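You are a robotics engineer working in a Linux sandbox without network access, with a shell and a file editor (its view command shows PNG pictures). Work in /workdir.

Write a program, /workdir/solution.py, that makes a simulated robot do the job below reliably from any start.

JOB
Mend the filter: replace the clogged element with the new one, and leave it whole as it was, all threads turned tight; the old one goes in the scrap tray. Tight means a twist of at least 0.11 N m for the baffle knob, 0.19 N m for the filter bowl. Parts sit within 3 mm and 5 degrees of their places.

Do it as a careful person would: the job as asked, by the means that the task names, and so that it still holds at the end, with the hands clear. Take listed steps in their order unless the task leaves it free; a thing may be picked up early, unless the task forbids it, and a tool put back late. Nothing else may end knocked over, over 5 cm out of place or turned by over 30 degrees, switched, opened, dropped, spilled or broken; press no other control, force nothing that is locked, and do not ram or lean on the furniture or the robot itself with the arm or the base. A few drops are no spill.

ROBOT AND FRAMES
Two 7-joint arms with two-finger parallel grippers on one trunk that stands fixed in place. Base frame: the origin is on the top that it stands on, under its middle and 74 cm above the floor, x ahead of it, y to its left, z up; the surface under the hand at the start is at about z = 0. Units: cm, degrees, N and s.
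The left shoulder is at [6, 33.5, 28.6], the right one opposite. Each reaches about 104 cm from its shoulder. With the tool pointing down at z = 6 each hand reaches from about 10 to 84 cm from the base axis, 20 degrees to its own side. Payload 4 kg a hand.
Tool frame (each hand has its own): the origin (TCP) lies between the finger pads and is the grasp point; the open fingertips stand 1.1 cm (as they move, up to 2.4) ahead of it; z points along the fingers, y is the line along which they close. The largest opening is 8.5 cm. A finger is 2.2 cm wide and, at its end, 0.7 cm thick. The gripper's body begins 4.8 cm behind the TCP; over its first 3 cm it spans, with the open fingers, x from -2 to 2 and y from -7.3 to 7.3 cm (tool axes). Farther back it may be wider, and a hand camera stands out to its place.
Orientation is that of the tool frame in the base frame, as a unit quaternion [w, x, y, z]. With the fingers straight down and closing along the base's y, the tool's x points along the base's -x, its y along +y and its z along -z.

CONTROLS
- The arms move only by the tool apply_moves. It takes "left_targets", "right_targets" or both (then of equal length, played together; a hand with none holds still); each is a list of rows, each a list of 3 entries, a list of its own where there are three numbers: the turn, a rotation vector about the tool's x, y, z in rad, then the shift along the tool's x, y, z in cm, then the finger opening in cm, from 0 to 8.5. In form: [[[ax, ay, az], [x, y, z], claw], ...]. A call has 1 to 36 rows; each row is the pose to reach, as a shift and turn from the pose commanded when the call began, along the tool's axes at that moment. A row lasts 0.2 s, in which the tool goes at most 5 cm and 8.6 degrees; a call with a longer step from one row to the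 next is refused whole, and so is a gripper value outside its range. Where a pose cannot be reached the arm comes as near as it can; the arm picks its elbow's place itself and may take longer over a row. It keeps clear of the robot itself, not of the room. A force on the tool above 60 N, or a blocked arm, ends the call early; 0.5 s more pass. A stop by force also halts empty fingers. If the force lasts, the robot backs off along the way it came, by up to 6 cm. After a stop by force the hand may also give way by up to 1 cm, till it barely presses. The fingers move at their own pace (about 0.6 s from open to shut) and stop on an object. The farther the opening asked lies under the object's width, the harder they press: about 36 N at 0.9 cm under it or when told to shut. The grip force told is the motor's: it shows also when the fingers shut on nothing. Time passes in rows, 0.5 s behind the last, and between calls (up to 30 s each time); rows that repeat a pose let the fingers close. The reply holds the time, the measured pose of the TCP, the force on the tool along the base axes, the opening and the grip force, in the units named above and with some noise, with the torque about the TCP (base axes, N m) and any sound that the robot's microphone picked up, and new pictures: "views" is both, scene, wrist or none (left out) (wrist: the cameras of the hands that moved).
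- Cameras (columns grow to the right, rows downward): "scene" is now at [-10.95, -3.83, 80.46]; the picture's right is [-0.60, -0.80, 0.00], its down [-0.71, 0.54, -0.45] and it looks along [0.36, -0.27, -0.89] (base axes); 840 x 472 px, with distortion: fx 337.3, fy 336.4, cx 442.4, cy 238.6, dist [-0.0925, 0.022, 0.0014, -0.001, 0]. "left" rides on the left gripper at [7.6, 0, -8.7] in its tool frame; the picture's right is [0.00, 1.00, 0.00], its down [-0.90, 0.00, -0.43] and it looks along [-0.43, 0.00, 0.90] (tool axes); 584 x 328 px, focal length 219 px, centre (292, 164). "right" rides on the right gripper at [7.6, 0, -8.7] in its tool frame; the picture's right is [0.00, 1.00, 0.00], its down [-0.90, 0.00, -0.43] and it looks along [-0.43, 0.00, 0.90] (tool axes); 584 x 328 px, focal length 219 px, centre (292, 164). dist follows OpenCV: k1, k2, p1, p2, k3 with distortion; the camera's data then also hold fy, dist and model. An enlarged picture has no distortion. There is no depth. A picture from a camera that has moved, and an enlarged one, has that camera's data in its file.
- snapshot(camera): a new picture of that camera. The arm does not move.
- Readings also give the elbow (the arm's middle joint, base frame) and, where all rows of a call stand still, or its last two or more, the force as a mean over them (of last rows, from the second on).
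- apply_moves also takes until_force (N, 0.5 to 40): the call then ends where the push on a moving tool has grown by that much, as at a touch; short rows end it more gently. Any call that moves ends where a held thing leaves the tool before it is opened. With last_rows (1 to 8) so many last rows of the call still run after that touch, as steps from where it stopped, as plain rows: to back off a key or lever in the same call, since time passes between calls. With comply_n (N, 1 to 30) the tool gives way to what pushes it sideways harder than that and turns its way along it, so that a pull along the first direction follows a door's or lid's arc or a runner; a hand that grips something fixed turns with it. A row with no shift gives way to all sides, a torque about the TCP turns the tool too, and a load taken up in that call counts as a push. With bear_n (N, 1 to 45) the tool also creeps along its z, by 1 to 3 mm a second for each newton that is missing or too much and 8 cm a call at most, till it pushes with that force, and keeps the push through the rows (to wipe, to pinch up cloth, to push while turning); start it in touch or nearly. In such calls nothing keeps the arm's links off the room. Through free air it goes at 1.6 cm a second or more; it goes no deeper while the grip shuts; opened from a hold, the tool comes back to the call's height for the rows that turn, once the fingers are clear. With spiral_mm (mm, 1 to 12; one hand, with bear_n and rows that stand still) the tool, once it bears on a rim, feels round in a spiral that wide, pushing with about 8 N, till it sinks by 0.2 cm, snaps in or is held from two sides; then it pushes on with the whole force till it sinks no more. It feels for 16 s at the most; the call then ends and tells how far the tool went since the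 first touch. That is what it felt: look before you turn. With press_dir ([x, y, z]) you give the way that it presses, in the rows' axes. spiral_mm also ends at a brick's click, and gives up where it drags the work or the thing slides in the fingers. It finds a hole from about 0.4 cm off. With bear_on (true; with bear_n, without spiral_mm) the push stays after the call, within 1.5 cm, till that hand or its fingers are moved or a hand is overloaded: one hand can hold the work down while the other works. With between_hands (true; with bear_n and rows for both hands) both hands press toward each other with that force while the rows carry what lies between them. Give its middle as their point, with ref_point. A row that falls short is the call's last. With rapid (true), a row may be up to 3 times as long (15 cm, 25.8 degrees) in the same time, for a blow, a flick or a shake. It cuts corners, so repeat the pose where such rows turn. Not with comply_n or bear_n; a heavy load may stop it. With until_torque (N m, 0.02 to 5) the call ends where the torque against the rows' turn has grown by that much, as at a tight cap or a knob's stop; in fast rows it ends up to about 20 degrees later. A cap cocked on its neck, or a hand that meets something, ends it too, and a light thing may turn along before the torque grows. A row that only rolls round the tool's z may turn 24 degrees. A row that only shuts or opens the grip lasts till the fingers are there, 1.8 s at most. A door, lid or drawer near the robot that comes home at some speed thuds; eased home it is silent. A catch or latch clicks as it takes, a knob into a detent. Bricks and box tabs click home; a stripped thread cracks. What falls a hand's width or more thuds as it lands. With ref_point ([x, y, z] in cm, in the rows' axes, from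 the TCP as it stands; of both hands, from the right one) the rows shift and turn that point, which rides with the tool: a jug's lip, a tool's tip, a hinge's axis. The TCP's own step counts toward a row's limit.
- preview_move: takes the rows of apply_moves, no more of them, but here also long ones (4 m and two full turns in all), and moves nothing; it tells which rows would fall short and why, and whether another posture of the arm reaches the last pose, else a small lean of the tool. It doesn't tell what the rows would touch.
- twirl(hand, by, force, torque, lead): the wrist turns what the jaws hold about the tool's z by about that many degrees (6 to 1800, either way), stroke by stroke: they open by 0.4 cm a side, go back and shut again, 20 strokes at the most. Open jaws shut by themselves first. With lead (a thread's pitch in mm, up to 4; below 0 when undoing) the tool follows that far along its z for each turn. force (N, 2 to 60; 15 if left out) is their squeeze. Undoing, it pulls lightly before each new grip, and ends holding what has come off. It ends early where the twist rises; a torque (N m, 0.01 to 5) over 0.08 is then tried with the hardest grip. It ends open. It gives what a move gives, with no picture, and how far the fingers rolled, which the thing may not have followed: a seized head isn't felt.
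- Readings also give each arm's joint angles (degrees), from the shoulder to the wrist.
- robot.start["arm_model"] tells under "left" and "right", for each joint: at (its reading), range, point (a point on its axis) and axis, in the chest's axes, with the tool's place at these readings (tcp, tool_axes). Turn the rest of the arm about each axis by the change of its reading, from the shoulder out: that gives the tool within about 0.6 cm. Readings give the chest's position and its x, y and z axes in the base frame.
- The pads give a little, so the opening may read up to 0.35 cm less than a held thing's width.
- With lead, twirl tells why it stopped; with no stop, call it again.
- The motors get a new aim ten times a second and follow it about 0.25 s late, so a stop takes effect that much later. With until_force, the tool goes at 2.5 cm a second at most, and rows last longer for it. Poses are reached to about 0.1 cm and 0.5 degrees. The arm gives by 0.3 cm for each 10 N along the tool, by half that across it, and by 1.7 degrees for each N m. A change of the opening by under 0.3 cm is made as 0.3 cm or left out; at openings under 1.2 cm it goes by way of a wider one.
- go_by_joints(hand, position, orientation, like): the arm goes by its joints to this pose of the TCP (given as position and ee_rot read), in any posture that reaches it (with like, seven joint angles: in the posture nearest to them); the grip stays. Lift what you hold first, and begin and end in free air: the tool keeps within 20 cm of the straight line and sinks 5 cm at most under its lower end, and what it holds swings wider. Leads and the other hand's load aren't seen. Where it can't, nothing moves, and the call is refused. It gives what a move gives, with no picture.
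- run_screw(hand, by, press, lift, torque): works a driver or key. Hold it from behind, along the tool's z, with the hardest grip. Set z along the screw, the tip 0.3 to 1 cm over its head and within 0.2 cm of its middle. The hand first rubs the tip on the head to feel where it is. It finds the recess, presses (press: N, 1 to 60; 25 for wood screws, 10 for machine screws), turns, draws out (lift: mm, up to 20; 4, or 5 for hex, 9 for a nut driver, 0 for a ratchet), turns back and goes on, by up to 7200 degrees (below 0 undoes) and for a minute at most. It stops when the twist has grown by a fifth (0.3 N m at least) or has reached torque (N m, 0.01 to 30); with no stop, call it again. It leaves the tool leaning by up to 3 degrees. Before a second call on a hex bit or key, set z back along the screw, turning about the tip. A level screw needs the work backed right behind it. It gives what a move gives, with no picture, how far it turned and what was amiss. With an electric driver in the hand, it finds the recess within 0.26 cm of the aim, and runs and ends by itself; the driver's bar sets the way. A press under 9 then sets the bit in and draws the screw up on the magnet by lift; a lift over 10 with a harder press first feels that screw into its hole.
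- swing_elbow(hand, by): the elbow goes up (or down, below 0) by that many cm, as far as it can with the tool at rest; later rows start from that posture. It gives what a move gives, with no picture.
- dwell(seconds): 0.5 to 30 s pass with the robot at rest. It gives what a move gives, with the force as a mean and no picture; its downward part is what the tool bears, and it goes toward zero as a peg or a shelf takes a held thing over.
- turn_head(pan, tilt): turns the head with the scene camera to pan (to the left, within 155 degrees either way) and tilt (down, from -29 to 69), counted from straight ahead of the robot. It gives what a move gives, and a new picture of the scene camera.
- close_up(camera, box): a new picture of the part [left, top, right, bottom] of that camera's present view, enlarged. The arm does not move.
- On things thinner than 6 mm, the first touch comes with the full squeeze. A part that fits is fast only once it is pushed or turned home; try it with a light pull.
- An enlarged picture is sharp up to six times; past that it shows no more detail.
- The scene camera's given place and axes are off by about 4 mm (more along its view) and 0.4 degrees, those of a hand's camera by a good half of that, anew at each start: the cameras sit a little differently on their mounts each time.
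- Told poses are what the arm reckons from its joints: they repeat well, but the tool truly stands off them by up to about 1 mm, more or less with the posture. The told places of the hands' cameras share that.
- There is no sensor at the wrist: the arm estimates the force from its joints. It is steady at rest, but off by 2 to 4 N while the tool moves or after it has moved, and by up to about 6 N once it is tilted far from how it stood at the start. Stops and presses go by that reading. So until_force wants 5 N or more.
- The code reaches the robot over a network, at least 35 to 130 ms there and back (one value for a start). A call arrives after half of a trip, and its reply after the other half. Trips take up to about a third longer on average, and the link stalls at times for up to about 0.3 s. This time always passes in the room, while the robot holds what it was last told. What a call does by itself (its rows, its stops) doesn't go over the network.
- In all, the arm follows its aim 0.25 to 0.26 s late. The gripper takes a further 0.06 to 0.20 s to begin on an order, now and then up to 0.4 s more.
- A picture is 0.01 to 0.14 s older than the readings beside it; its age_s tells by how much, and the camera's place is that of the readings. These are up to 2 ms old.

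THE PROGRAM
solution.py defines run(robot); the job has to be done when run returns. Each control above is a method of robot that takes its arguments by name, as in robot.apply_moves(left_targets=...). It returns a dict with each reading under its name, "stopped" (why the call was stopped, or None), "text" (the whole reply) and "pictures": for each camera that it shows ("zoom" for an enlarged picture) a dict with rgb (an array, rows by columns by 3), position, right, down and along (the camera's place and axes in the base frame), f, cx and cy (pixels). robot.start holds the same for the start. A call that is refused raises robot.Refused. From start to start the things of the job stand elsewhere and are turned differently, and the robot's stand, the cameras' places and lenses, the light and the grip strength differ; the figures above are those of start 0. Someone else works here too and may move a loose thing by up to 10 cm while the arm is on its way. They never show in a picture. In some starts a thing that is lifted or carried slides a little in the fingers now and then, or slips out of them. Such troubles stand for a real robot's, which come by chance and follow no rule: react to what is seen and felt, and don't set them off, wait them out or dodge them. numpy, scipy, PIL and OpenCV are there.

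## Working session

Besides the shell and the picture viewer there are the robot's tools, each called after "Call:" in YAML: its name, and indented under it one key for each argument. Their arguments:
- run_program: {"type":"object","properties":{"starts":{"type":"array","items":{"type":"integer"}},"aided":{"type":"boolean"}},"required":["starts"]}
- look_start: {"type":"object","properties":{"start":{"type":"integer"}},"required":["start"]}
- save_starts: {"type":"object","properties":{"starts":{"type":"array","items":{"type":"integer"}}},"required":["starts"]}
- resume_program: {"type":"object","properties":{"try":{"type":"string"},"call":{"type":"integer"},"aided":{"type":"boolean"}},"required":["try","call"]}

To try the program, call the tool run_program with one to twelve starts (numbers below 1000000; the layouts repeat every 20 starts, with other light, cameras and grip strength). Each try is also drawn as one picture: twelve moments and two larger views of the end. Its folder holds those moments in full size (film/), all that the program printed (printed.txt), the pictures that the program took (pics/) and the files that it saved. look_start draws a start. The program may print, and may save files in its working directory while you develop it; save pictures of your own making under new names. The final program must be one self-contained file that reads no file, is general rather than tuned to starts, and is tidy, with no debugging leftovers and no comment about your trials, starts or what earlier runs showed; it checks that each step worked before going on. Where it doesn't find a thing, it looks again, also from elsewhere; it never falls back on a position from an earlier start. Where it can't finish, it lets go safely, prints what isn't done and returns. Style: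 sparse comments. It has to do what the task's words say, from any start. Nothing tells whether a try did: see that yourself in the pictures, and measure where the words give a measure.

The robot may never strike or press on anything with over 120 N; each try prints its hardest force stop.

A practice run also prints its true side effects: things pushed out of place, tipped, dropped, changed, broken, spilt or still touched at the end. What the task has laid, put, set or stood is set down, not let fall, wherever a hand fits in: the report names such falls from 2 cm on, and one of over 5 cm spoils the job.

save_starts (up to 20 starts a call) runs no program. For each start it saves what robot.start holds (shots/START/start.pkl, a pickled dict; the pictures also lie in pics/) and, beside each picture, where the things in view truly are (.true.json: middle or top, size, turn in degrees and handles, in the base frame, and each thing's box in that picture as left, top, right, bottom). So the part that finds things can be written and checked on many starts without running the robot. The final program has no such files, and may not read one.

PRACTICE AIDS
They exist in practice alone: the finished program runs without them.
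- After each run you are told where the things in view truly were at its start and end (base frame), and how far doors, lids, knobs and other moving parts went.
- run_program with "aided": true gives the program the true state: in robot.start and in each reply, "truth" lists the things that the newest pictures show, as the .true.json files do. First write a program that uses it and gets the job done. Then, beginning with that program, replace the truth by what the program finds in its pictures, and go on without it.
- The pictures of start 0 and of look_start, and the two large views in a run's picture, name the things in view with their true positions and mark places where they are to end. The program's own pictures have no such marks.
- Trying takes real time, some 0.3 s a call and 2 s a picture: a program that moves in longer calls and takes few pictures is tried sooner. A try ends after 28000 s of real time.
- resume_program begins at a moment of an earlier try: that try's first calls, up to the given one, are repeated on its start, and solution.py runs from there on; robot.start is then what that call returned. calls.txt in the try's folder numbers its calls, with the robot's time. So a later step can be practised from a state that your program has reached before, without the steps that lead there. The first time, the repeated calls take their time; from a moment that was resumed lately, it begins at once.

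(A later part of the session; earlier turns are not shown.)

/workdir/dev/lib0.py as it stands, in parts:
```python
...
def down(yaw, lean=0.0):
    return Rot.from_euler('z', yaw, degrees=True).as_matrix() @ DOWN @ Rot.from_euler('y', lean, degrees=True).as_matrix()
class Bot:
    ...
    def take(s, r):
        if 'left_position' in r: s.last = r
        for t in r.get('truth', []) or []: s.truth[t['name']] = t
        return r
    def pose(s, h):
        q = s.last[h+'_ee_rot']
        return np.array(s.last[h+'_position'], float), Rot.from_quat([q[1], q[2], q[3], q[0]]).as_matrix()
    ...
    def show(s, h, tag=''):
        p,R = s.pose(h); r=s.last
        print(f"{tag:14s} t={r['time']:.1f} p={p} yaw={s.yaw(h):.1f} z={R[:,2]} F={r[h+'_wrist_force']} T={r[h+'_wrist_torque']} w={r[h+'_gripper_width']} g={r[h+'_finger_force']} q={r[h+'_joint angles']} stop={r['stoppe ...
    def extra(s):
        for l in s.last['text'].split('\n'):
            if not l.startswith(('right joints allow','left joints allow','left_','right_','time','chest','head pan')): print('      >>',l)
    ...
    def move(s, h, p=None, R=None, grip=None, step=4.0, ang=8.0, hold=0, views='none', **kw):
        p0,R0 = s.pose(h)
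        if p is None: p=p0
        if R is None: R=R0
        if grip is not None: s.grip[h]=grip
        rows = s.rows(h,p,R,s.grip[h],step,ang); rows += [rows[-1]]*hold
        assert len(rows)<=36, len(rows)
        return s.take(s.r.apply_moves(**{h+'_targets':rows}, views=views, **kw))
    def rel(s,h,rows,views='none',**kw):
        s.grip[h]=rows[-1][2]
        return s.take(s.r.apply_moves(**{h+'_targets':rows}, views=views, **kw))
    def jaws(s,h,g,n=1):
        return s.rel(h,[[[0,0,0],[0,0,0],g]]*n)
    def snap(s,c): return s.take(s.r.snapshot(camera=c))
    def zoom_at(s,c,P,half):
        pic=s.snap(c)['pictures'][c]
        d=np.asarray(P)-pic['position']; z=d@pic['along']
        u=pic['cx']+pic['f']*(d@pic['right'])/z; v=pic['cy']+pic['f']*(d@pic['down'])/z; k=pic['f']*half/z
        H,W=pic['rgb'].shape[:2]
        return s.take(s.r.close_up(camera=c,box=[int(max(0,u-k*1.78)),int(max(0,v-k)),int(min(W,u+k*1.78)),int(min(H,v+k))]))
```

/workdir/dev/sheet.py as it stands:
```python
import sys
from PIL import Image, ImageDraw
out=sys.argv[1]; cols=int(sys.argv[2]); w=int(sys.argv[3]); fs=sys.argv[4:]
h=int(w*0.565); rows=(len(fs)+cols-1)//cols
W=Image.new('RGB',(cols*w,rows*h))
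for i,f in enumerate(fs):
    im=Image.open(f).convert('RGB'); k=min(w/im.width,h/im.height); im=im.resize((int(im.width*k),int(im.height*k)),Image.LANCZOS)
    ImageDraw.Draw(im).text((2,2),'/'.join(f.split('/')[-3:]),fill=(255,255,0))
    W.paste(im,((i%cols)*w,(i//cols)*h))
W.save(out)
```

Call:
resume_program:
  try: "003_start4"
  call: 21
  aided: true

```text
start 4: the program ran to its end; ended at 30 s after 24 calls; force stops 0; side effects: trap guard is still touched; picture: runs/004_start4/film.png
truly, at the start (base frame, cm): new element middle [31.2, 11.6, 1.8], turned -121.0 degrees; filter bowl middle [21.0, 3.0, 9.2], turned -90.0 degrees; bowl guard middle [21.0, 3.0, 8.8], turned -90.0 degrees; scrap tray top [28.7, -10.5, 0.4], turned -120.0 degrees; leaflet middle [50.2, -5.7, 13.3], turned -95.0 degrees; push-in bulb middle [40.5, 38.1, 3.2], turned -90.0 degrees; push-in bulb middle [40.5, 43.9, 3.2], turned -90.0 degrees; socket sleeve middle [34.4, 37.8, 1.3], turned -90.0 degrees; scrap tray middle [28.7, -10.5, 1.4], turned -120.0 degrees; push-in bulb middle [40.5, 49.7, 3.2], turned -90.0 degrees; socket sleeve middle [34.1, 43.6, 1.3], turned -90.0 degrees; socket sleeve middle [33.8, 49.4, 1.3], turned -90.0 degrees; spacer ring middle [28.2, 44.1, 0.5], turned -90.0 degrees; push-in bulb middle [40.5, 55.5, 3.2], turned -90.0 degrees; socket sleeve middle [33.5, 55.2, 1.3], turned -90.0 degrees; spacer ring middle [26.6, 49.8, 0.5], turned -90.0 degrees
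truly, at the end (base frame, cm): new element middle [31.2, 11.6, 1.8], turned -121.0 degrees; baffle knob middle [21.0, 3.0, 10.4], turned -90.0 degrees; filter bowl middle [21.0, 3.0, 9.2], turned -90.0 degrees; bowl guard middle [21.0, 3.0, 14.7], turned -89.0 degrees; scrap tray top [28.7, -10.5, 0.4], turned -120.0 degrees; scrap tray middle [28.7, -10.5, 1.4], turned -120.0 degrees; push-in bulb middle [40.5, 38.1, 3.2], turned -90.0 degrees; leaflet middle [50.2, -5.7, 13.3], turned -95.0 degrees; push-in bulb middle [40.5, 43.9, 3.2], turned -90.0 degrees; socket sleeve middle [34.4, 37.8, 1.3], turned -90.0 degrees; push-in bulb middle [40.5, 49.7, 3.2], turned -90.0 degrees; socket sleeve middle [34.1, 43.6, 1.3], turned -90.0 degrees; socket sleeve middle [33.8, 49.4, 1.3], turned -90.0 degrees; spacer ring middle [28.2, 44.1, 0.5], turned -90.0 degrees; push-in bulb middle [40.5, 55.5, 3.2], turned -90.0 degrees; socket sleeve middle [33.5, 55.2, 1.3], turned -90.0 degrees
02 -0.004 -1.   ] F=[1.5, -2.4, -1.6] T=[0.04, 0.1, -0.19] w=5.56 g=25.4 q=[44.0, 24.0, -31.4, 108.3, 15.8, 52.1, 96.6] stop=None
{'name': 'bowl guard', 'centre': [21.0, 2.9, 11.2], 'size': [5.7, 5.7, 8.4], 'yaw': -89.0, 'tilt': 3, 'foot_top_z': [6.8, 15.5]}
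pull           t=22.2 p=[21.05  2.83 17.19] yaw=-0.5 z=[ 0.002 -0.004 -1.   ] F=[1.9, -1.6, -3.6] T=[-0.21, 0.29, -0.19] w=5.56 g=24.9 q=[43.9, 23.9, -31.5, 108.0, 15.6, 52.7, 96.8] stop=None
pull           t=23.1 p=[21.03  2.83 17.56] yaw=-0.3 z=[ 0.002 -0.006 -1.   ] F=[1.8, -3.6, -3.0] T=[0.0, 0.17, -0.19] w=5.56 g=24.9 q=[43.7, 23.5, -31.7, 107.6, 15.4, 53.3, 97.0] stop=None
{'name': 'bowl guard', 'centre': [21.0, 2.9, 11.8], 'size': [5.7, 5.7, 8.4], 'yaw': -89.0, 'tilt': 3, 'foot_top_z': [7.4, 16.1]}
pull           t=24.1 p=[21.04  2.85 18.01] yaw=-0.3 z=[ 0.002 -0.006 -1.   ] F=[1.9, -2.5, -2.5] T=[-0.17, 0.21, -0.21] w=5.56 g=24.1 q=[43.5, 23.2, -31.9, 107.2, 15.1, 54.1, 97.3] stop=None
pull           t=25.1 p=[20.99  2.85 18.4 ] yaw=-0.3 z=[ 0.002 -0.006 -1.   ] F=[2.2, -2.5, -3.4] T=[-0.1, 0.18, -0.19] w=5.56 g=24.5 q=[43.4, 22.8, -32.1, 106.9, 14.8, 54.8, 97.5] stop=None
{'name': 'bowl guard', 'centre': [20.9, 2.9, 12.6], 'size': [5.7, 5.7, 8.4], 'yaw': -89.0, 'tilt': 3, 'foot_top_z': [8.2, 17.0]}
pull           t=26.1 p=[20.98  2.85 18.82] yaw=-0.3 z=[ 0.002 -0.006 -1.   ] F=[2.6, -5.3, -3.4] T=[-0.02, 0.25, -0.13] w=5.56 g=25.0 q=[43.2, 22.5, -32.3, 106.4, 14.5, 55.5, 97.7] stop=None
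pull           t=27.0 p=[20.99  2.85 19.22] yaw=-0.3 z=[-0.    -0.006 -1.   ] F=[4.1, -4.3, -2.6] T=[-0.05, 0.46, -0.12] w=5.56 g=24.9 q=[43.0, 22.1, -32.5, 106.1, 14.2, 56.1, 98.0] stop=None
{'name': 'bowl guard', 'centre': [20.9, 2.9, 13.4], 'size': [5.7, 5.7, 8.4], 'yaw': -89.0, 'tilt': 3, 'foot_top_z': [9.0, 17.8]}
pull           t=28.0 p=[21.01  2.85 19.58] yaw=-0.3 z=[-0.    -0.006 -1.   ] F=[3.2, -2.6, -2.0] T=[-0.34, 0.41, -0.11] w=5.56 g=24.7 q=[42.8, 21.8, -32.6, 105.7, 14.0, 56.8, 98.2] stop=None
pull           t=28.9 p=[21.02  2.85 19.98] yaw=-0.3 z=[ 0.002 -0.006 -1.   ] F=[3.4, -3.6, -2.6] T=[-0.12, 0.44, -0.11] w=5.56 g=24.2 q=[42.6, 21.5, -32.8, 105.3, 13.8, 57.4, 98.5] stop=None
{'name': 'bowl guard', 'centre': [20.9, 3.0, 14.2], 'size': [5.7, 5.7, 8.4], 'yaw': -89.0, 'tilt': 3, 'foot_top_z': [9.8, 18.5]}
pull           t=30.0 p=[21.05  2.85 20.51] yaw=-0.3 z=[ 0.002 -0.004 -1.   ] F=[1.5, -2.5, -2.2] T=[-0.23, 0.15, -0.11] w=5.56 g=23.5 q=[42.4, 21.0, -33.0, 104.9, 13.4, 58.2, 98.8] stop=None
```

```bash
cd /workdir && d=$(ls -d runs/* | tail -1); echo $d; cut -c1-250 $d/printed.txt
```

```text
runs/004_start4
pull           t=15.4 p=[20.84  2.95 13.64] yaw=-0.0 z=[-0.006  0.006 -1.   ] F=[0.3, -0.2, -8.0] T=[0.37, 0.37, -0.15] w=5.64 g=29.7 q=[45.2, 27.1, -29.9, 111.4, 17.8, 45.8, 95.2] stop=None
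{'name': 'bowl guard', 'centre': [20.9, 3.0, 10.4], 'size': [5.7, 5.7, 8.4], 'yaw': -90.0, 'tilt': 3, 'foot_top_z': [6.0, 14.8]}
pull           t=16.4 p=[20.84  2.95 13.65] yaw=0.1 z=[-0.008  0.006 -1.   ] F=[0.2, 3.3, -18.0] T=[0.42, 0.3, -0.14] w=5.64 g=29.1 q=[45.1, 27.0, -29.9, 111.4, 17.8, 45.8, 95.3] stop=None
pull           t=17.3 p=[20.84  2.94 13.68] yaw=0.1 z=[-0.008  0.006 -1.   ] F=[1.0, 5.0, -24.2] T=[0.41, 0.27, -0.11] w=5.64 g=29.1 q=[45.0, 27.1, -30.0, 111.3, 17.7, 46.0, 95.4] stop=None
{'name': 'bowl guard', 'centre': [20.9, 3.0, 10.4], 'size': [5.7, 5.7, 8.4], 'yaw': -90.0, 'tilt': 3, 'foot_top_z': [6.0, 14.8]}
pull           t=18.3 p=[20.88  2.92 14.99] yaw=-0.3 z=[-0.002  0.004 -1.   ] F=[1.7, 3.5, -19.3] T=[0.15, 0.32, -0.22] w=5.64 g=30.2 q=[44.7, 25.7, -30.6, 110.3, 16.9, 48.3, 95.6] stop=None
pull           t=19.3 p=[20.88  2.92 15.3 ] yaw=-0.3 z=[-0.004  0.002 -1.   ] F=[2.0, 4.2, -18.5] T=[0.04, 0.33, -0.22] w=5.64 g=29.9 q=[44.5, 25.5, -30.7, 109.9, 16.7, 49.0, 95.8] stop=None
{'name': 'bowl guard', 'centre': [20.9, 2.9, 10.4], 'size': [5.7, 5.7, 8.4], 'yaw': -89.0, 'tilt': 3, 'foot_top_z': [6.1, 14.8]}
pull           t=20.3 p=[20.9   2.9  15.67] yaw=-0.3 z=[-0.004  0.002 -1.   ] F=[0.9, 2.5, -18.9] T=[0.29, 0.11, -0.26] w=5.64 g=29.5 q=[44.3, 25.1, -31.0, 109.6, 16.4, 49.6, 96.1] stop=None
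pull           t=21.2 p=[21.05  2.84 16.95] yaw=-0.5 z=[ 0.002 -0.004 -1.   ] F=[1.5, -2.4, -1.6] T=[0.04, 0.1, -0.19] w=5.56 g=25.4 q=[44.0, 24.0, -31.4, 108.3, 15.8, 52.1, 96.6] stop=None
{'name': 'bowl guard', 'centre': [21.0, 2.9, 11.2], 'size': [5.7, 5.7, 8.4], 'yaw': -89.0, 'tilt': 3, 'foot_top_z': [6.8, 15.5]}
pull           t=22.2 p=[21.05  2.83 17.19] yaw=-0.5 z=[ 0.002 -0.004 -1.   ] F=[1.9, -1.6, -3.6] T=[-0.21, 0.29, -0.19] w=5.56 g=24.9 q=[43.9, 23.9, -31.5, 108.0, 15.6, 52.7, 96.8] stop=None
pull           t=23.1 p=[21.03  2.83 17.56] yaw=-0.3 z=[ 0.002 -0.006 -1.   ] F=[1.8, -3.6, -3.0] T=[0.0, 0.17, -0.19] w=5.56 g=24.9 q=[43.7, 23.5, -31.7, 107.6, 15.4, 53.3, 97.0] stop=None
{'name': 'bowl guard', 'centre': [21.0, 2.9, 11.8], 'size': [5.7, 5.7, 8.4], 'yaw': -89.0, 'tilt': 3, 'foot_top_z': [7.4, 16.1]}
pull           t=24.1 p=[21.04  2.85 18.01] yaw=-0.3 z=[ 0.002 -0.006 -1.   ] F=[1.9, -2.5, -2.5] T=[-0.17, 0.21, -0.21] w=5.56 g=24.1 q=[43.5, 23.2, -31.9, 107.2, 15.1, 54.1, 97.3] stop=None
pull           t=25.1 p=[20.99  2.85 18.4 ] yaw=-0.3 z=[ 0.002 -0.006 -1.   ] F=[2.2, -2.5, -3.4] T=[-0.1, 0.18, -0.19] w=5.56 g=24.5 q=[43.4, 22.8, -32.1, 106.9, 14.8, 54.8, 97.5] stop=None
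{'name': 'bowl guard', 'centre': [20.9, 2.9, 12.6], 'size': [5.7, 5.7, 8.4], 'yaw': -89.0, 'tilt': 3, 'foot_top_z': [8.2, 17.0]}
pull           t=26.1 p=[20.98  2.85 18.82] yaw=-0.3 z=[ 0.002 -0.006 -1.   ] F=[2.6, -5.3, -3.4] T=[-0.02, 0.25, -0.13] w=5.56 g=25.0 q=[43.2, 22.5, -32.3, 106.4, 14.5, 55.5, 97.7] stop=None
pull           t=27.0 p=[20.99  2.85 19.22] yaw=-0.3 z=[-0.    -0.006 -1.   ] F=[4.1, -4.3, -2.6] T=[-0.05, 0.46, -0.12] w=5.56 g=24.9 q=[43.0, 22.1, -32.5, 106.1, 14.2, 56.1, 98.0] stop=None
{'name': 'bowl guard', 'centre': [20.9, 2.9, 13.4], 'size': [5.7, 5.7, 8.4], 'yaw': -89.0, 'tilt': 3, 'foot_top_z': [9.0, 17.8]}
pull           t=28.0 p=[21.01  2.85 19.58] yaw=-0.3 z=[-0.    -0.006 -1.   ] F=[3.2, -2.6, -2.0] T=[-0.34, 0.41, -0.11] w=5.56 g=24.7 q=[42.8, 21.8, -32.6, 105.7, 14.0, 56.8, 98.2] stop=None
pull           t=28.9 p=[21.02  2.85 19.98] yaw=-0.3 z=[ 0.002 -0.006 -1.   ] F=[3.4, -3.6, -2.6] T=[-0.12, 0.44, -0.11] w=5.56 g=24.2 q=[42.6, 21.5, -32.8, 105.3, 13.8, 57.4, 98.5] stop=None
{'name': 'bowl guard', 'centre': [20.9, 3.0, 14.2], 'size': [5.7, 5.7, 8.4], 'yaw': -89.0, 'tilt': 3, 'foot_top_z': [9.8, 18.5]}
pull           t=30.0 p=[21.05  2.85 20.51] yaw=-0.3 z=[ 0.002 -0.004 -1.   ] F=[1.5, -2.5, -2.2] T=[-0.23, 0.15, -0.11] w=5.56 g=23.5 q=[42.4, 21.0, -33.0, 104.9, 13.4, 58.2, 98.8] stop=None
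```

```bash
cd /workdir && python3 - <<'E'
s=open('dev/lib0.py').read()
s=s.replace(''' q={r[h+'_joint angles']}''','').replace('''f"{tag:14s} t=''','''f"{tag:8s} t=''')
s+='''    def tr(s,name,c='right'):
        s.truth.pop(name,None); s.snap(c); t=s.truth.get(name); print('    T',name, t and (t['centre'],t['yaw'],t['tilt'],t['foot_top_z']))
'''
open('dev/lib0.py','w').write(s)
E
cat > dev/e3.py <<'E'
def run(robot):
    b=Bot(robot); h='right'
    c=np.array(b.truth['bowl guard']['centre']); x,y=c[:2]
    b.move(h,[x,y,20],down(0))
    b.move(h,[x,y,10.3],down(0),step=2); b.move(h,[x,y,10.3],down(0)); b.show(h,'at')
    b.jaws(h,4.6); b.show(h,'grip'); b.tr('bowl guard')
    b.rel(h,[[[0,0,0],[0,0,-0.25*k],4.6] for k in range(1,7)]); b.show(h,'pull'); b.extra(); b.tr('bowl guard')
    for k in range(4):
        b.rel(h,[[[0,0,0],[0,0,-0.5*k],4.6] for k in range(1,6)]); b.show(h,'pull'); b.extra(); b.tr('bowl guard')
    P=np.array([x+2,y+17,0])
    b.move(h,[P[0],P[1],22],down(0)); b.tr('bowl guard')
    b.move(h,[P[0],P[1],6.5],down(0))
    b.move(h,[P[0],P[1],5.0],down(0),step=0.2,until_force=6); b.show(h,'set'); b.extra(); b.tr('bowl guard')
    b.jaws(h,8.5); b.move(h,[P[0],P[1],22],down(0)); b.tr('bowl guard')
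    b.move(h,[x,y,20],down(0)); b.zoom_at(h,[x,y,9],6)
    b.move(h,[x,y,10.5],down(0),step=2); b.move(h,[x,y,10.5],down(0)); b.show(h,'at')
    for k in range(4):
        b.take(robot.twirl(hand=h,by=-720,force=25,lead=-2.0)); b.show(h,'twirl'); b.extra(); b.tr('filter bowl')
        if b.last[h+'_finger_force']>5: break
E
cat dev/lib0.py dev/e3.py > solution.py
```

```text
(no output)
```

Call:
run_program:
  starts: [4]
  aided: true

```text
start 4: the program ran to its end; ended at 116 s after 32 calls; force stops 0; side effects: trap bowl is still touched; picture: runs/005_start4/film.png
truly, at the start (base frame, cm): new element middle [31.2, 11.6, 1.8], turned -121.0 degrees; filter bowl middle [21.0, 3.0, 9.2], turned -90.0 degrees; bowl guard middle [21.0, 3.0, 8.8], turned -90.0 degrees; scrap tray top [28.7, -10.5, 0.4], turned -120.0 degrees; leaflet middle [50.2, -5.7, 13.3], turned -95.0 degrees; push-in bulb middle [40.5, 38.1, 3.2], turned -90.0 degrees; push-in bulb middle [40.5, 43.9, 3.2], turned -90.0 degrees; socket sleeve middle [34.4, 37.8, 1.3], turned -90.0 degrees; scrap tray middle [28.7, -10.5, 1.4], turned -120.0 degrees; push-in bulb middle [40.5, 49.7, 3.2], turned -90.0 degrees; socket sleeve middle [34.1, 43.6, 1.3], turned -90.0 degrees; socket sleeve middle [33.8, 49.4, 1.3], turned -90.0 degrees; spacer ring middle [28.2, 44.1, 0.5], turned -90.0 degrees; push-in bulb middle [40.5, 55.5, 3.2], turned -90.0 degrees; socket sleeve middle [33.5, 55.2, 1.3], turned -90.0 degrees; spacer ring middle [26.6, 49.8, 0.5], turned -90.0 degrees
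truly, at the end (base frame, cm): swirl ring middle [21.0, 3.0, 5.3], turned -90.0 degrees; new element middle [31.2, 11.6, 1.8], turned -121.0 degrees; baffle knob middle [21.0, 3.0, 10.4], turned -90.0 degrees; filter bowl middle [21.0, 3.0, 10.2], turned 21.0 degrees; bowl guard middle [23.1, 19.9, 4.2], turned -91.0 degrees; clogged element middle [21.0, 3.0, 7.8], turned -90.0 degrees; scrap tray top [28.7, -10.5, 0.4], turned -120.0 degrees; scrap tray middle [28.7, -10.5, 1.4], turned -120.0 degrees; leaflet middle [50.2, -5.7, 13.3], turned -95.0 degrees; push-in bulb middle [40.5, 38.1, 3.2], turned -90.0 degrees; push-in bulb middle [40.5, 43.9, 3.2], turned -90.0 degrees; socket sleeve middle [34.4, 37.8, 1.3], turned -90.0 degrees; push-in bulb middle [40.5, 49.7, 3.2], turned -90.0 degrees; socket sleeve middle [34.1, 43.6, 1.3], turned -90.0 degrees; socket sleeve middle [33.8, 49.4, 1.3], turned -90.0 degrees; spacer ring middle [28.2, 44.1, 0.5], turned -90.0 degrees
.5, 3.3] T=[0.24, 0.16, -0.05] w=5.64 g=45.1 stop=None
    T bowl guard ([21.0, 3.0, 8.8], -90.0, 0, [4.6, 13.0])
pull     t=7.5 p=[21.04  3.06 11.38] yaw=0.1 z=[ 0.004  0.01  -1.   ] F=[2.9, 1.2, -13.9] T=[0.6, 0.1, -0.03] w=5.64 g=45.5 stop=None
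      >> heard: pop
    T bowl guard ([21.0, 3.1, 9.9], -90.0, 1, [5.6, 14.1])
pull     t=9.1 p=[20.93  3.02 14.28] yaw=0.2 z=[-0.     0.006 -1.   ] F=[-0.8, -1.1, -3.5] T=[0.26, 0.52, -0.13] w=5.64 g=46.0 stop=None
    T bowl guard ([20.9, 3.0, 12.1], -90.0, 3, [7.8, 16.5])
pull     t=10.7 p=[20.9   3.04 16.79] yaw=0.1 z=[-0.     0.006 -1.   ] F=[-0.5, -0.2, -6.6] T=[0.13, 0.49, -0.33] w=5.64 g=44.6 stop=None
    T bowl guard ([20.9, 3.0, 14.7], -90.0, 3, [10.3, 19.1])
pull     t=13.1 p=[20.98  3.02 19.33] yaw=0.1 z=[ 0.004  0.002 -1.   ] F=[1.0, -1.2, 0.4] T=[0.23, 0.04, -0.07] w=5.64 g=45.5 stop=None
    T bowl guard ([21.0, 3.0, 17.2], -90.0, 4, [12.8, 21.6])
pull     t=15.4 p=[20.96  3.03 21.85] yaw=0.1 z=[ 0.002  0.002 -1.   ] F=[2.2, -1.3, -2.7] T=[0.34, 0.12, -0.11] w=5.64 g=45.1 stop=None
    T bowl guard ([21.0, 3.0, 19.7], -90.0, 4, [15.3, 24.1])
    T bowl guard ([23.0, 20.0, 19.9], -90.0, 4, [15.5, 24.3])
set      t=19.8 p=[23.03 19.94  6.41] yaw=0.0 z=[-0.006 -0.004 -1.   ] F=[1.6, 0.6, 0.6] T=[0.05, 0.19, -0.05] w=5.64 g=45.2 stop=stopped in row 4 (right hand): the force on the tool changed by as much as was asked; the commanded pose now lies on the row's line, as far along as the tool got
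      >> stopped in row 4 (right hand): the force on the tool changed by as much as was asked; the commanded pose now lies on the row's line, as far along as the tool got
    T bowl guard ([23.0, 19.9, 4.3], -90.0, 2, [0.0, 8.6])
    T bowl guard ([23.1, 19.9, 4.2], -91.0, 0, [0.0, 8.4])
at       t=27.8 p=[20.99  3.   10.44] yaw=-0.1 z=[-0.    -0.002 -1.   ] F=[2.5, -0.4, 0.0] T=[0.08, 0.32, -0.06] w=8.52 g=0.0 stop=None
twirl    t=96.6 p=[21.02  2.86 10.87] yaw=109.8 z=[ 0.003  0.008 -1.   ] F=[3.5, 1.6, 0.1] T=[-0.12, 0.38, -0.17] w=7.12 g=0.0 stop=None
      >> fingers rolled: -651.0
      >> strokes: 6
    T filter bowl ([21.0, 3.0, 9.6], -159.0, 0, [5.0, 14.2])
twirl    t=116.0 p=[21.03  3.1  11.55] yaw=109.6 z=[ 0.     0.007 -1.   ] F=[3.4, 0.0, 0.2] T=[0.09, 0.58, -0.19] w=4.85 g=49.0 stop=it has come off its thread and is still held
      >> fingers rolled: -180.0
      >> strokes: 2
      >> stopped: it has come off its thread and is still held
    T filter bowl ([21.0, 3.0, 10.2], 21.0, 1, [5.6, 14.9])
```

```bash
cd /workdir && d=$(ls -d runs/* | tail -1); echo $d; cut -c1-350 $d/printed.txt
```

```text
runs/005_start4
at       t=4.6 p=[21.01  3.13 10.33] yaw=-0.0 z=[ 0.  0. -1.] F=[1.7, -1.4, 1.3] T=[0.43, 0.2, -0.04] w=8.52 g=0.0 stop=None
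grip     t=5.7 p=[21.03  3.02 10.37] yaw=-0.0 z=[ 0.    -0.004 -1.   ] F=[1.7, -3.5, 3.3] T=[0.24, 0.16, -0.05] w=5.64 g=45.1 stop=None
    T bowl guard ([21.0, 3.0, 8.8], -90.0, 0, [4.6, 13.0])
pull     t=7.5 p=[21.04  3.06 11.38] yaw=0.1 z=[ 0.004  0.01  -1.   ] F=[2.9, 1.2, -13.9] T=[0.6, 0.1, -0.03] w=5.64 g=45.5 stop=None
      >> heard: pop
    T bowl guard ([21.0, 3.1, 9.9], -90.0, 1, [5.6, 14.1])
pull     t=9.1 p=[20.93  3.02 14.28] yaw=0.2 z=[-0.     0.006 -1.   ] F=[-0.8, -1.1, -3.5] T=[0.26, 0.52, -0.13] w=5.64 g=46.0 stop=None
    T bowl guard ([20.9, 3.0, 12.1], -90.0, 3, [7.8, 16.5])
pull     t=10.7 p=[20.9   3.04 16.79] yaw=0.1 z=[-0.     0.006 -1.   ] F=[-0.5, -0.2, -6.6] T=[0.13, 0.49, -0.33] w=5.64 g=44.6 stop=None
    T bowl guard ([20.9, 3.0, 14.7], -90.0, 3, [10.3, 19.1])
pull     t=13.1 p=[20.98  3.02 19.33] yaw=0.1 z=[ 0.004  0.002 -1.   ] F=[1.0, -1.2, 0.4] T=[0.23, 0.04, -0.07] w=5.64 g=45.5 stop=None
    T bowl guard ([21.0, 3.0, 17.2], -90.0, 4, [12.8, 21.6])
pull     t=15.4 p=[20.96  3.03 21.85] yaw=0.1 z=[ 0.002  0.002 -1.   ] F=[2.2, -1.3, -2.7] T=[0.34, 0.12, -0.11] w=5.64 g=45.1 stop=None
    T bowl guard ([21.0, 3.0, 19.7], -90.0, 4, [15.3, 24.1])
    T bowl guard ([23.0, 20.0, 19.9], -90.0, 4, [15.5, 24.3])
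set      t=19.8 p=[23.03 19.94  6.41] yaw=0.0 z=[-0.006 -0.004 -1.   ] F=[1.6, 0.6, 0.6] T=[0.05, 0.19, -0.05] w=5.64 g=45.2 stop=stopped in row 4 (right hand): the force on the tool changed by as much as was asked; the commanded pose now lies on the row's line, as far along as the tool got
      >> stopped in row 4 (right hand): the force on the tool changed by as much as was asked; the commanded pose now lies on the row's line, as far along as the tool got
    T bowl guard ([23.0, 19.9, 4.3], -90.0, 2, [0.0, 8.6])
    T bowl guard ([23.1, 19.9, 4.2], -91.0, 0, [0.0, 8.4])
at       t=27.8 p=[20.99  3.   10.44] yaw=-0.1 z=[-0.    -0.002 -1.   ] F=[2.5, -0.4, 0.0] T=[0.08, 0.32, -0.06] w=8.52 g=0.0 stop=None
twirl    t=96.6 p=[21.02  2.86 10.87] yaw=109.8 z=[ 0.003  0.008 -1.   ] F=[3.5, 1.6, 0.1] T=[-0.12, 0.38, -0.17] w=7.12 g=0.0 stop=None
      >> fingers rolled: -651.0
      >> strokes: 6
    T filter bowl ([21.0, 3.0, 9.6], -159.0, 0, [5.0, 14.2])
twirl    t=116.0 p=[21.03  3.1  11.55] yaw=109.6 z=[ 0.     0.007 -1.   ] F=[3.4, 0.0, 0.2] T=[0.09, 0.58, -0.19] w=4.85 g=49.0 stop=it has come off its thread and is still held
      >> fingers rolled: -180.0
      >> strokes: 2
      >> stopped: it has come off its thread and is still held
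    T filter bowl ([21.0, 3.0, 10.2], 21.0, 1, [5.6, 14.9])
```

```bash
cd /workdir && cat > dev/e4.py <<'E'
def look(b,h,eye,target):
    # hand camera at eye, looking at target, picture upright
    a=np.array(target,float)-eye; a/=np.linalg.norm(a)
    r=np.cross(a,[0,0,1.]); r/=np.linalg.norm(r); d=np.cross(a,r)
    C=np.array([[0,1,0],[-0.902,0,-0.431],[-0.431,0,0.902]]).T
    R=Rot.from_matrix(np.array([r,d,a]).T@np.linalg.inv(C)).as_matrix()
    return np.array(eye)-R@np.array([7.6,0,-8.7]),R
def run(robot):
    b=Bot(robot); h='right'; x,y=21.0,3.0
    b.grip[h]=3.8
    b.move(h,[x,y,21],down(110),step=1); b.show(h,'up'); b.extra(); b.tr('filter bowl')
    b.zoom_at(h,[x,y,18],6)
    b.move(h,[x,y,21],down(0),ang=8)
    P=np.array([12,18,0])
    b.move(h,[P[0],P[1],21],down(0)); b.tr('filter bowl')
    b.move(h,[P[0],P[1],7.0],down(0))
    b.move(h,[P[0],P[1],5.0],down(0),step=0.2,until_force=6); b.show(h,'set'); b.tr('filter bowl')
    b.jaws(h,8.5); b.move(h,[P[0],P[1],22],down(0)); b.tr('filter bowl')
    b.zoom_at(h,[P[0],P[1],5],6)
    b.move(h,[x,y,22],down(0)); b.move(h,[x,y,15],down(0)); b.zoom_at(h,[x,y,9],3.5)
    b.move(h,[x-8,y,14],down(0,35)); b.show(h,'lean'); b.zoom_at(h,[x,y,8],4.5)
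    b.move(h,[x,y,16],down(0),grip=5)
    b.move(h,[x,y,12.3],down(0),step=2); b.move(h,[x,y,12.3],down(0)); b.show(h,'at')
    b.snap(h)
    for k in range(4):
        b.take(robot.twirl(hand=h,by=-720,force=25,lead=-1.0)); b.show(h,'twirl'); b.extra(); b.tr('baffle knob')
        if b.last[h+'_finger_force']>5: break
E
cat dev/lib0.py dev/e4.py > solution.py; tail -3 runs/005_start4/calls.txt
```

```text
30 96.7 s snapshot
31 116.0 s twirl
32 116.0 s snapshot
```

Call:
resume_program:
  try: "005_start4"
  call: 32
  aided: true

```text
start 4: the program ran to its end; ended at 364 s after 34 calls; force stops 0; side effects: trap baffle is still touched; picture: runs/006_start4/film.png
truly, at the start (base frame, cm): new element middle [31.2, 11.6, 1.8], turned -121.0 degrees; filter bowl middle [21.0, 3.0, 9.2], turned -90.0 degrees; bowl guard middle [21.0, 3.0, 8.8], turned -90.0 degrees; scrap tray top [28.7, -10.5, 0.4], turned -120.0 degrees; leaflet middle [50.2, -5.7, 13.3], turned -95.0 degrees; push-in bulb middle [40.5, 38.1, 3.2], turned -90.0 degrees; push-in bulb middle [40.5, 43.9, 3.2], turned -90.0 degrees; socket sleeve middle [34.4, 37.8, 1.3], turned -90.0 degrees; scrap tray middle [28.7, -10.5, 1.4], turned -120.0 degrees; push-in bulb middle [40.5, 49.7, 3.2], turned -90.0 degrees; socket sleeve middle [34.1, 43.6, 1.3], turned -90.0 degrees; socket sleeve middle [33.8, 49.4, 1.3], turned -90.0 degrees; spacer ring middle [28.2, 44.1, 0.5], turned -90.0 degrees; push-in bulb middle [40.5, 55.5, 3.2], turned -90.0 degrees; socket sleeve middle [33.5, 55.2, 1.3], turned -90.0 degrees; spacer ring middle [26.6, 49.8, 0.5], turned -90.0 degrees
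truly, at the end (base frame, cm): swirl ring middle [21.0, 3.0, 5.3], turned -90.0 degrees; new element middle [31.2, 11.6, 1.8], turned -121.0 degrees; baffle knob middle [21.0, 3.0, 11.6], turned 24.0 degrees; filter bowl middle [11.9, 18.1, 4.6], turned -89.0 degrees; bowl guard middle [23.1, 19.9, 4.2], turned -91.0 degrees; clogged element middle [21.0, 3.0, 7.8], turned -90.0 degrees; scrap tray top [28.7, -10.5, 0.4], turned -120.0 degrees; scrap tray middle [28.7, -10.5, 1.4], turned -120.0 degrees; leaflet middle [50.2, -5.7, 13.3], turned -95.0 degrees; push-in bulb middle [40.5, 38.1, 3.2], turned -90.0 degrees; push-in bulb middle [40.5, 43.9, 3.2], turned -90.0 degrees; socket sleeve middle [34.4, 37.8, 1.3], turned -90.0 degrees; push-in bulb middle [40.5, 49.7, 3.2], turned -90.0 degrees; socket sleeve middle [34.1, 43.6, 1.3], turned -90.0 degrees; socket sleeve middle [33.8, 49.4, 1.3], turned -90.0 degrees; spacer ring middle [28.2, 44.1, 0.5], turned -90.0 degrees
up       t=118.6 p=[20.98  3.01 21.03] yaw=110.0 z=[ 0.001  0.002 -1.   ] F=[1.7, -0.6, -2.6] T=[0.18, 0.26, -0.18] w=4.85 g=48.8 stop=None
    T filter bowl ([21.0, 2.9, 19.7], 22.0, 0, [15.1, 24.3])
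    T filter bowl ([11.9, 18.0, 19.6], -89.0, 0, [15.0, 24.2])
set      t=128.3 p=[12.05 18.09  5.94] yaw=-0.0 z=[ 0.002  0.    -1.   ] F=[2.2, -0.8, 1.9] T=[0.15, 0.23, 0.03] w=4.85 g=49.4 stop=stopped in row 9 (right hand): the force on the tool changed by as much as was asked; the commanded pose now lies on the row's line, as far along as the tool got
    T filter bowl ([11.9, 18.1, 4.6], -89.0, 0, [0.0, 9.2])
    T filter bowl ([11.9, 18.1, 4.6], -89.0, 0, [0.0, 9.2])
lean     t=136.0 p=[13.08  2.99 14.04] yaw=0.3 z=[-0.572 -0.003 -0.82 ] F=[3.9, 0.2, 0.8] T=[0.01, 0.27, 0.02] w=8.52 g=0.0 stop=None
at       t=139.4 p=[20.98  2.98 12.33] yaw=-0.5 z=[-0.    -0.004 -1.   ] F=[2.1, -0.6, -0.2] T=[0.12, 0.29, -0.15] w=5.03 g=0.0 stop=None
twirl    t=206.1 p=[20.98  3.04 12.63] yaw=109.7 z=[ 0.007  0.007 -1.   ] F=[1.6, -0.6, -1.6] T=[0.27, 0.29, -0.16] w=3.88 g=0.1 stop=None
      >> fingers rolled: -651.0
      >> strokes: 6
    T baffle knob ([21.0, 3.0, 10.6], -159.0, 0, [9.8, 11.4])
twirl    t=275.3 p=[21.03  3.03 12.84] yaw=110.0 z=[-0.011  0.005 -1.   ] F=[1.2, -0.5, 0.3] T=[0.16, 0.0, 0.03] w=3.88 g=0.0 stop=None
      >> fingers rolled: -720.0
      >> strokes: 5
    T baffle knob ([21.0, 3.0, 10.8], -157.0, 0, [10.0, 11.6])
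twirl    t=344.4 p=[21.03  2.97 13.05] yaw=110.1 z=[-0.002 -0.006 -1.   ] F=[1.8, 0.7, -0.5] T=[-0.13, 0.28, -0.06] w=3.84 g=0.0 stop=None
      >> fingers rolled: -720.0
      >> strokes: 5
    T baffle knob ([21.0, 3.0, 11.0], -156.0, 0, [10.2, 11.8])
twirl    t=363.5 p=[20.97  3.07 13.66] yaw=109.9 z=[-0.005 -0.004 -1.   ] F=[3.3, -0.5, -0.7] T=[0.16, 0.53, -0.22] w=2.6 g=49.5 stop=it has come off its thread and is still held
      >> fingers rolled: -180.0
      >> strokes: 2
      >> stopped: it has come off its thread and is still held
    T baffle knob ([21.0, 3.0, 11.6], 24.0, 1, [10.8, 12.4])
```

```bash
cd /workdir; d=$(ls -d runs/* | tail -1); echo $d; ls $d/pics/*zoom.png; tail -2 $d/calls.txt
```

```text
runs/006_start4
runs/006_start4/pics/043_zoom.png
runs/006_start4/pics/056_zoom.png
runs/006_start4/pics/060_zoom.png
runs/006_start4/pics/063_zoom.png
65 363.5 s twirl
66 363.5 s snapshot
```

```bash
cd /workdir && stat -c '%y %n' runs/* runs/*/printed.txt runs/*/solution.py dev/*.py; cd runs/006_start4/pics && python3 ../../../dev/sheet.py /tmp/s.png 2 700 043_zoom.png 056_zoom.png 060_zoom.png 063_zoom.png $(ls *_right.png | tail -1) ../../005_start4/pics/$(ls ../../005_start4/pics | grep right.png | sed -n 7p)
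```

```text
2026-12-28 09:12:10.513910103 +0000 runs/002_start0
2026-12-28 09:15:38.569918878 +0000 runs/003_start4
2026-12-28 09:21:04.445932623 +0000 runs/004_start4
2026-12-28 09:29:46.293954634 +0000 runs/005_start4
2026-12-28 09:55:00.750018511 +0000 runs/006_start4
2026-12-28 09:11:59.509909639 +0000 runs/002_start0/printed.txt
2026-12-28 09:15:26.005918348 +0000 runs/003_start4/printed.txt
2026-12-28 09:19:37.959366925 +0000 runs/004_start4/printed.txt
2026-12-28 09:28:46.265952102 +0000 runs/005_start4/printed.txt
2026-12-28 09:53:54.598015721 +0000 runs/006_start4/printed.txt
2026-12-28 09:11:48.158367017 +0000 runs/002_start0/solution.py
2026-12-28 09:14:06.300827744 +0000 runs/003_start4/solution.py
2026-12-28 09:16:47.164833733 +0000 runs/004_start4/solution.py
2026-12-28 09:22:09.482063452 +0000 runs/005_start4/solution.py
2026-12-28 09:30:44.122291761 +0000 runs/006_start4/solution.py
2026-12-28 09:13:29.253766936 +0000 dev/e1.py
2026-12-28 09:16:11.073920249 +0000 dev/e2.py
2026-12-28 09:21:28.037933618 +0000 dev/e3.py
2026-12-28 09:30:09.518415291 +0000 dev/e4.py
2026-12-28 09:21:28.033933618 +0000 dev/lib0.py
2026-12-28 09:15:58.473919718 +0000 dev/sheet.py
```

View /tmp/s.png

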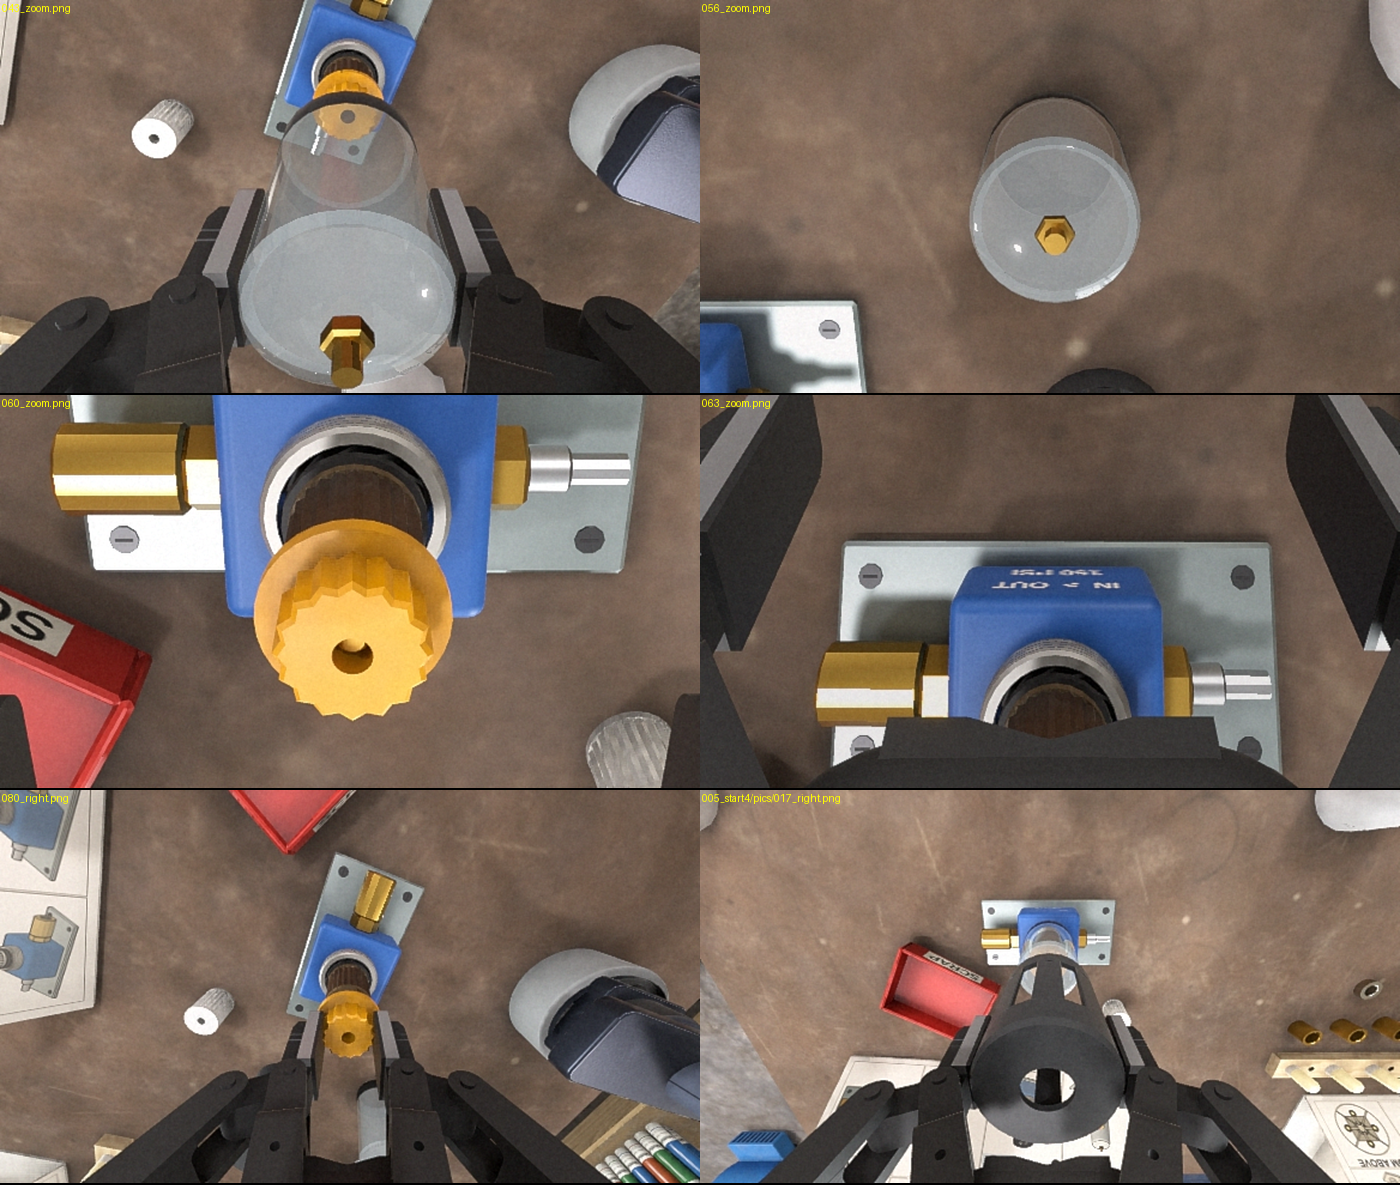

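```bash
cd /workdir && cat > dev/e5.py <<'E'
import time
def pv(b,h,poses):
    p0,R0=b.pose(h); rows=[]
    for p,R in poses:
        rows.append([Rot.from_matrix(R0.T@R).as_rotvec().tolist(),(R0.T@(np.array(p,float)-p0)).tolist(),5.0])
    try: return b.r.preview_move(**{h+'_targets':rows})['text']
    except b.r.Refused as e: return 'REFUSED '+str(e)
def run(robot):
    b=Bot(robot)
    f=np.array(b.truth['bowl guard']['centre']); x,y=f[:2]
    h='left' if x<18 else 'right'; o='right' if h=='left' else 'left'
    sg=1 if o=='left' else -1
    b.take(robot.turn_head(pan=0,tilt=66))
    b.take(robot.close_up(camera='scene',box=[250,170,630,400]))
    b.move(o,[36,sg*42,38],down(0)); b.show(o,'away')
    p,R=b.pose(h)
    b.move(h,[30,-sg*8,30],down(-150)); b.show(h,'ready'); print(b.last[h+'_joint angles'], b.last['text'].split('\n')[-1])
    b.snap('scene'); b.snap(h)
    for P in [(8.5,-3.3),(8.4,6.9),(12,-1.5),(8,-12),(8,14),(5,10),(5,-10),(26,-28),(22,25),(40,-19)]:
        for yaw in (-90,-135,-180,-225):
            t=pv(b,h,[([P[0],P[1],20],down(yaw)),([P[0],P[1],3.5],down(yaw))])
            print(P,yaw,t[:260].replace(h+' hand would fall short: ','').replace('(1 is at the shoulder)',''))
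    b.move(h,[x,y,22],down(-180)); b.show(h,'above'); print(b.last[h+'_joint angles']); b.zoom_at(h,[x,y,12],5)
    for z in (12.3,):
        for yaw in (-330,-300,-270,-60,-30,0,30,60):
            n=int(abs(yaw+180)/30)
            p0,R0=b.pose(h)
            rows=[[[0,0,0],[0,0,22-z],4.0]]+[[[0,0,-np.radians(yaw+180)*k/n],[0,0,22-z],4.0] for k in range(1,n+1)]
            print(yaw,robot.preview_move(**{h+'_targets':rows})['text'][:260])
E
cat dev/lib0.py dev/e5.py > solution.py
```

```text
(no output)
```

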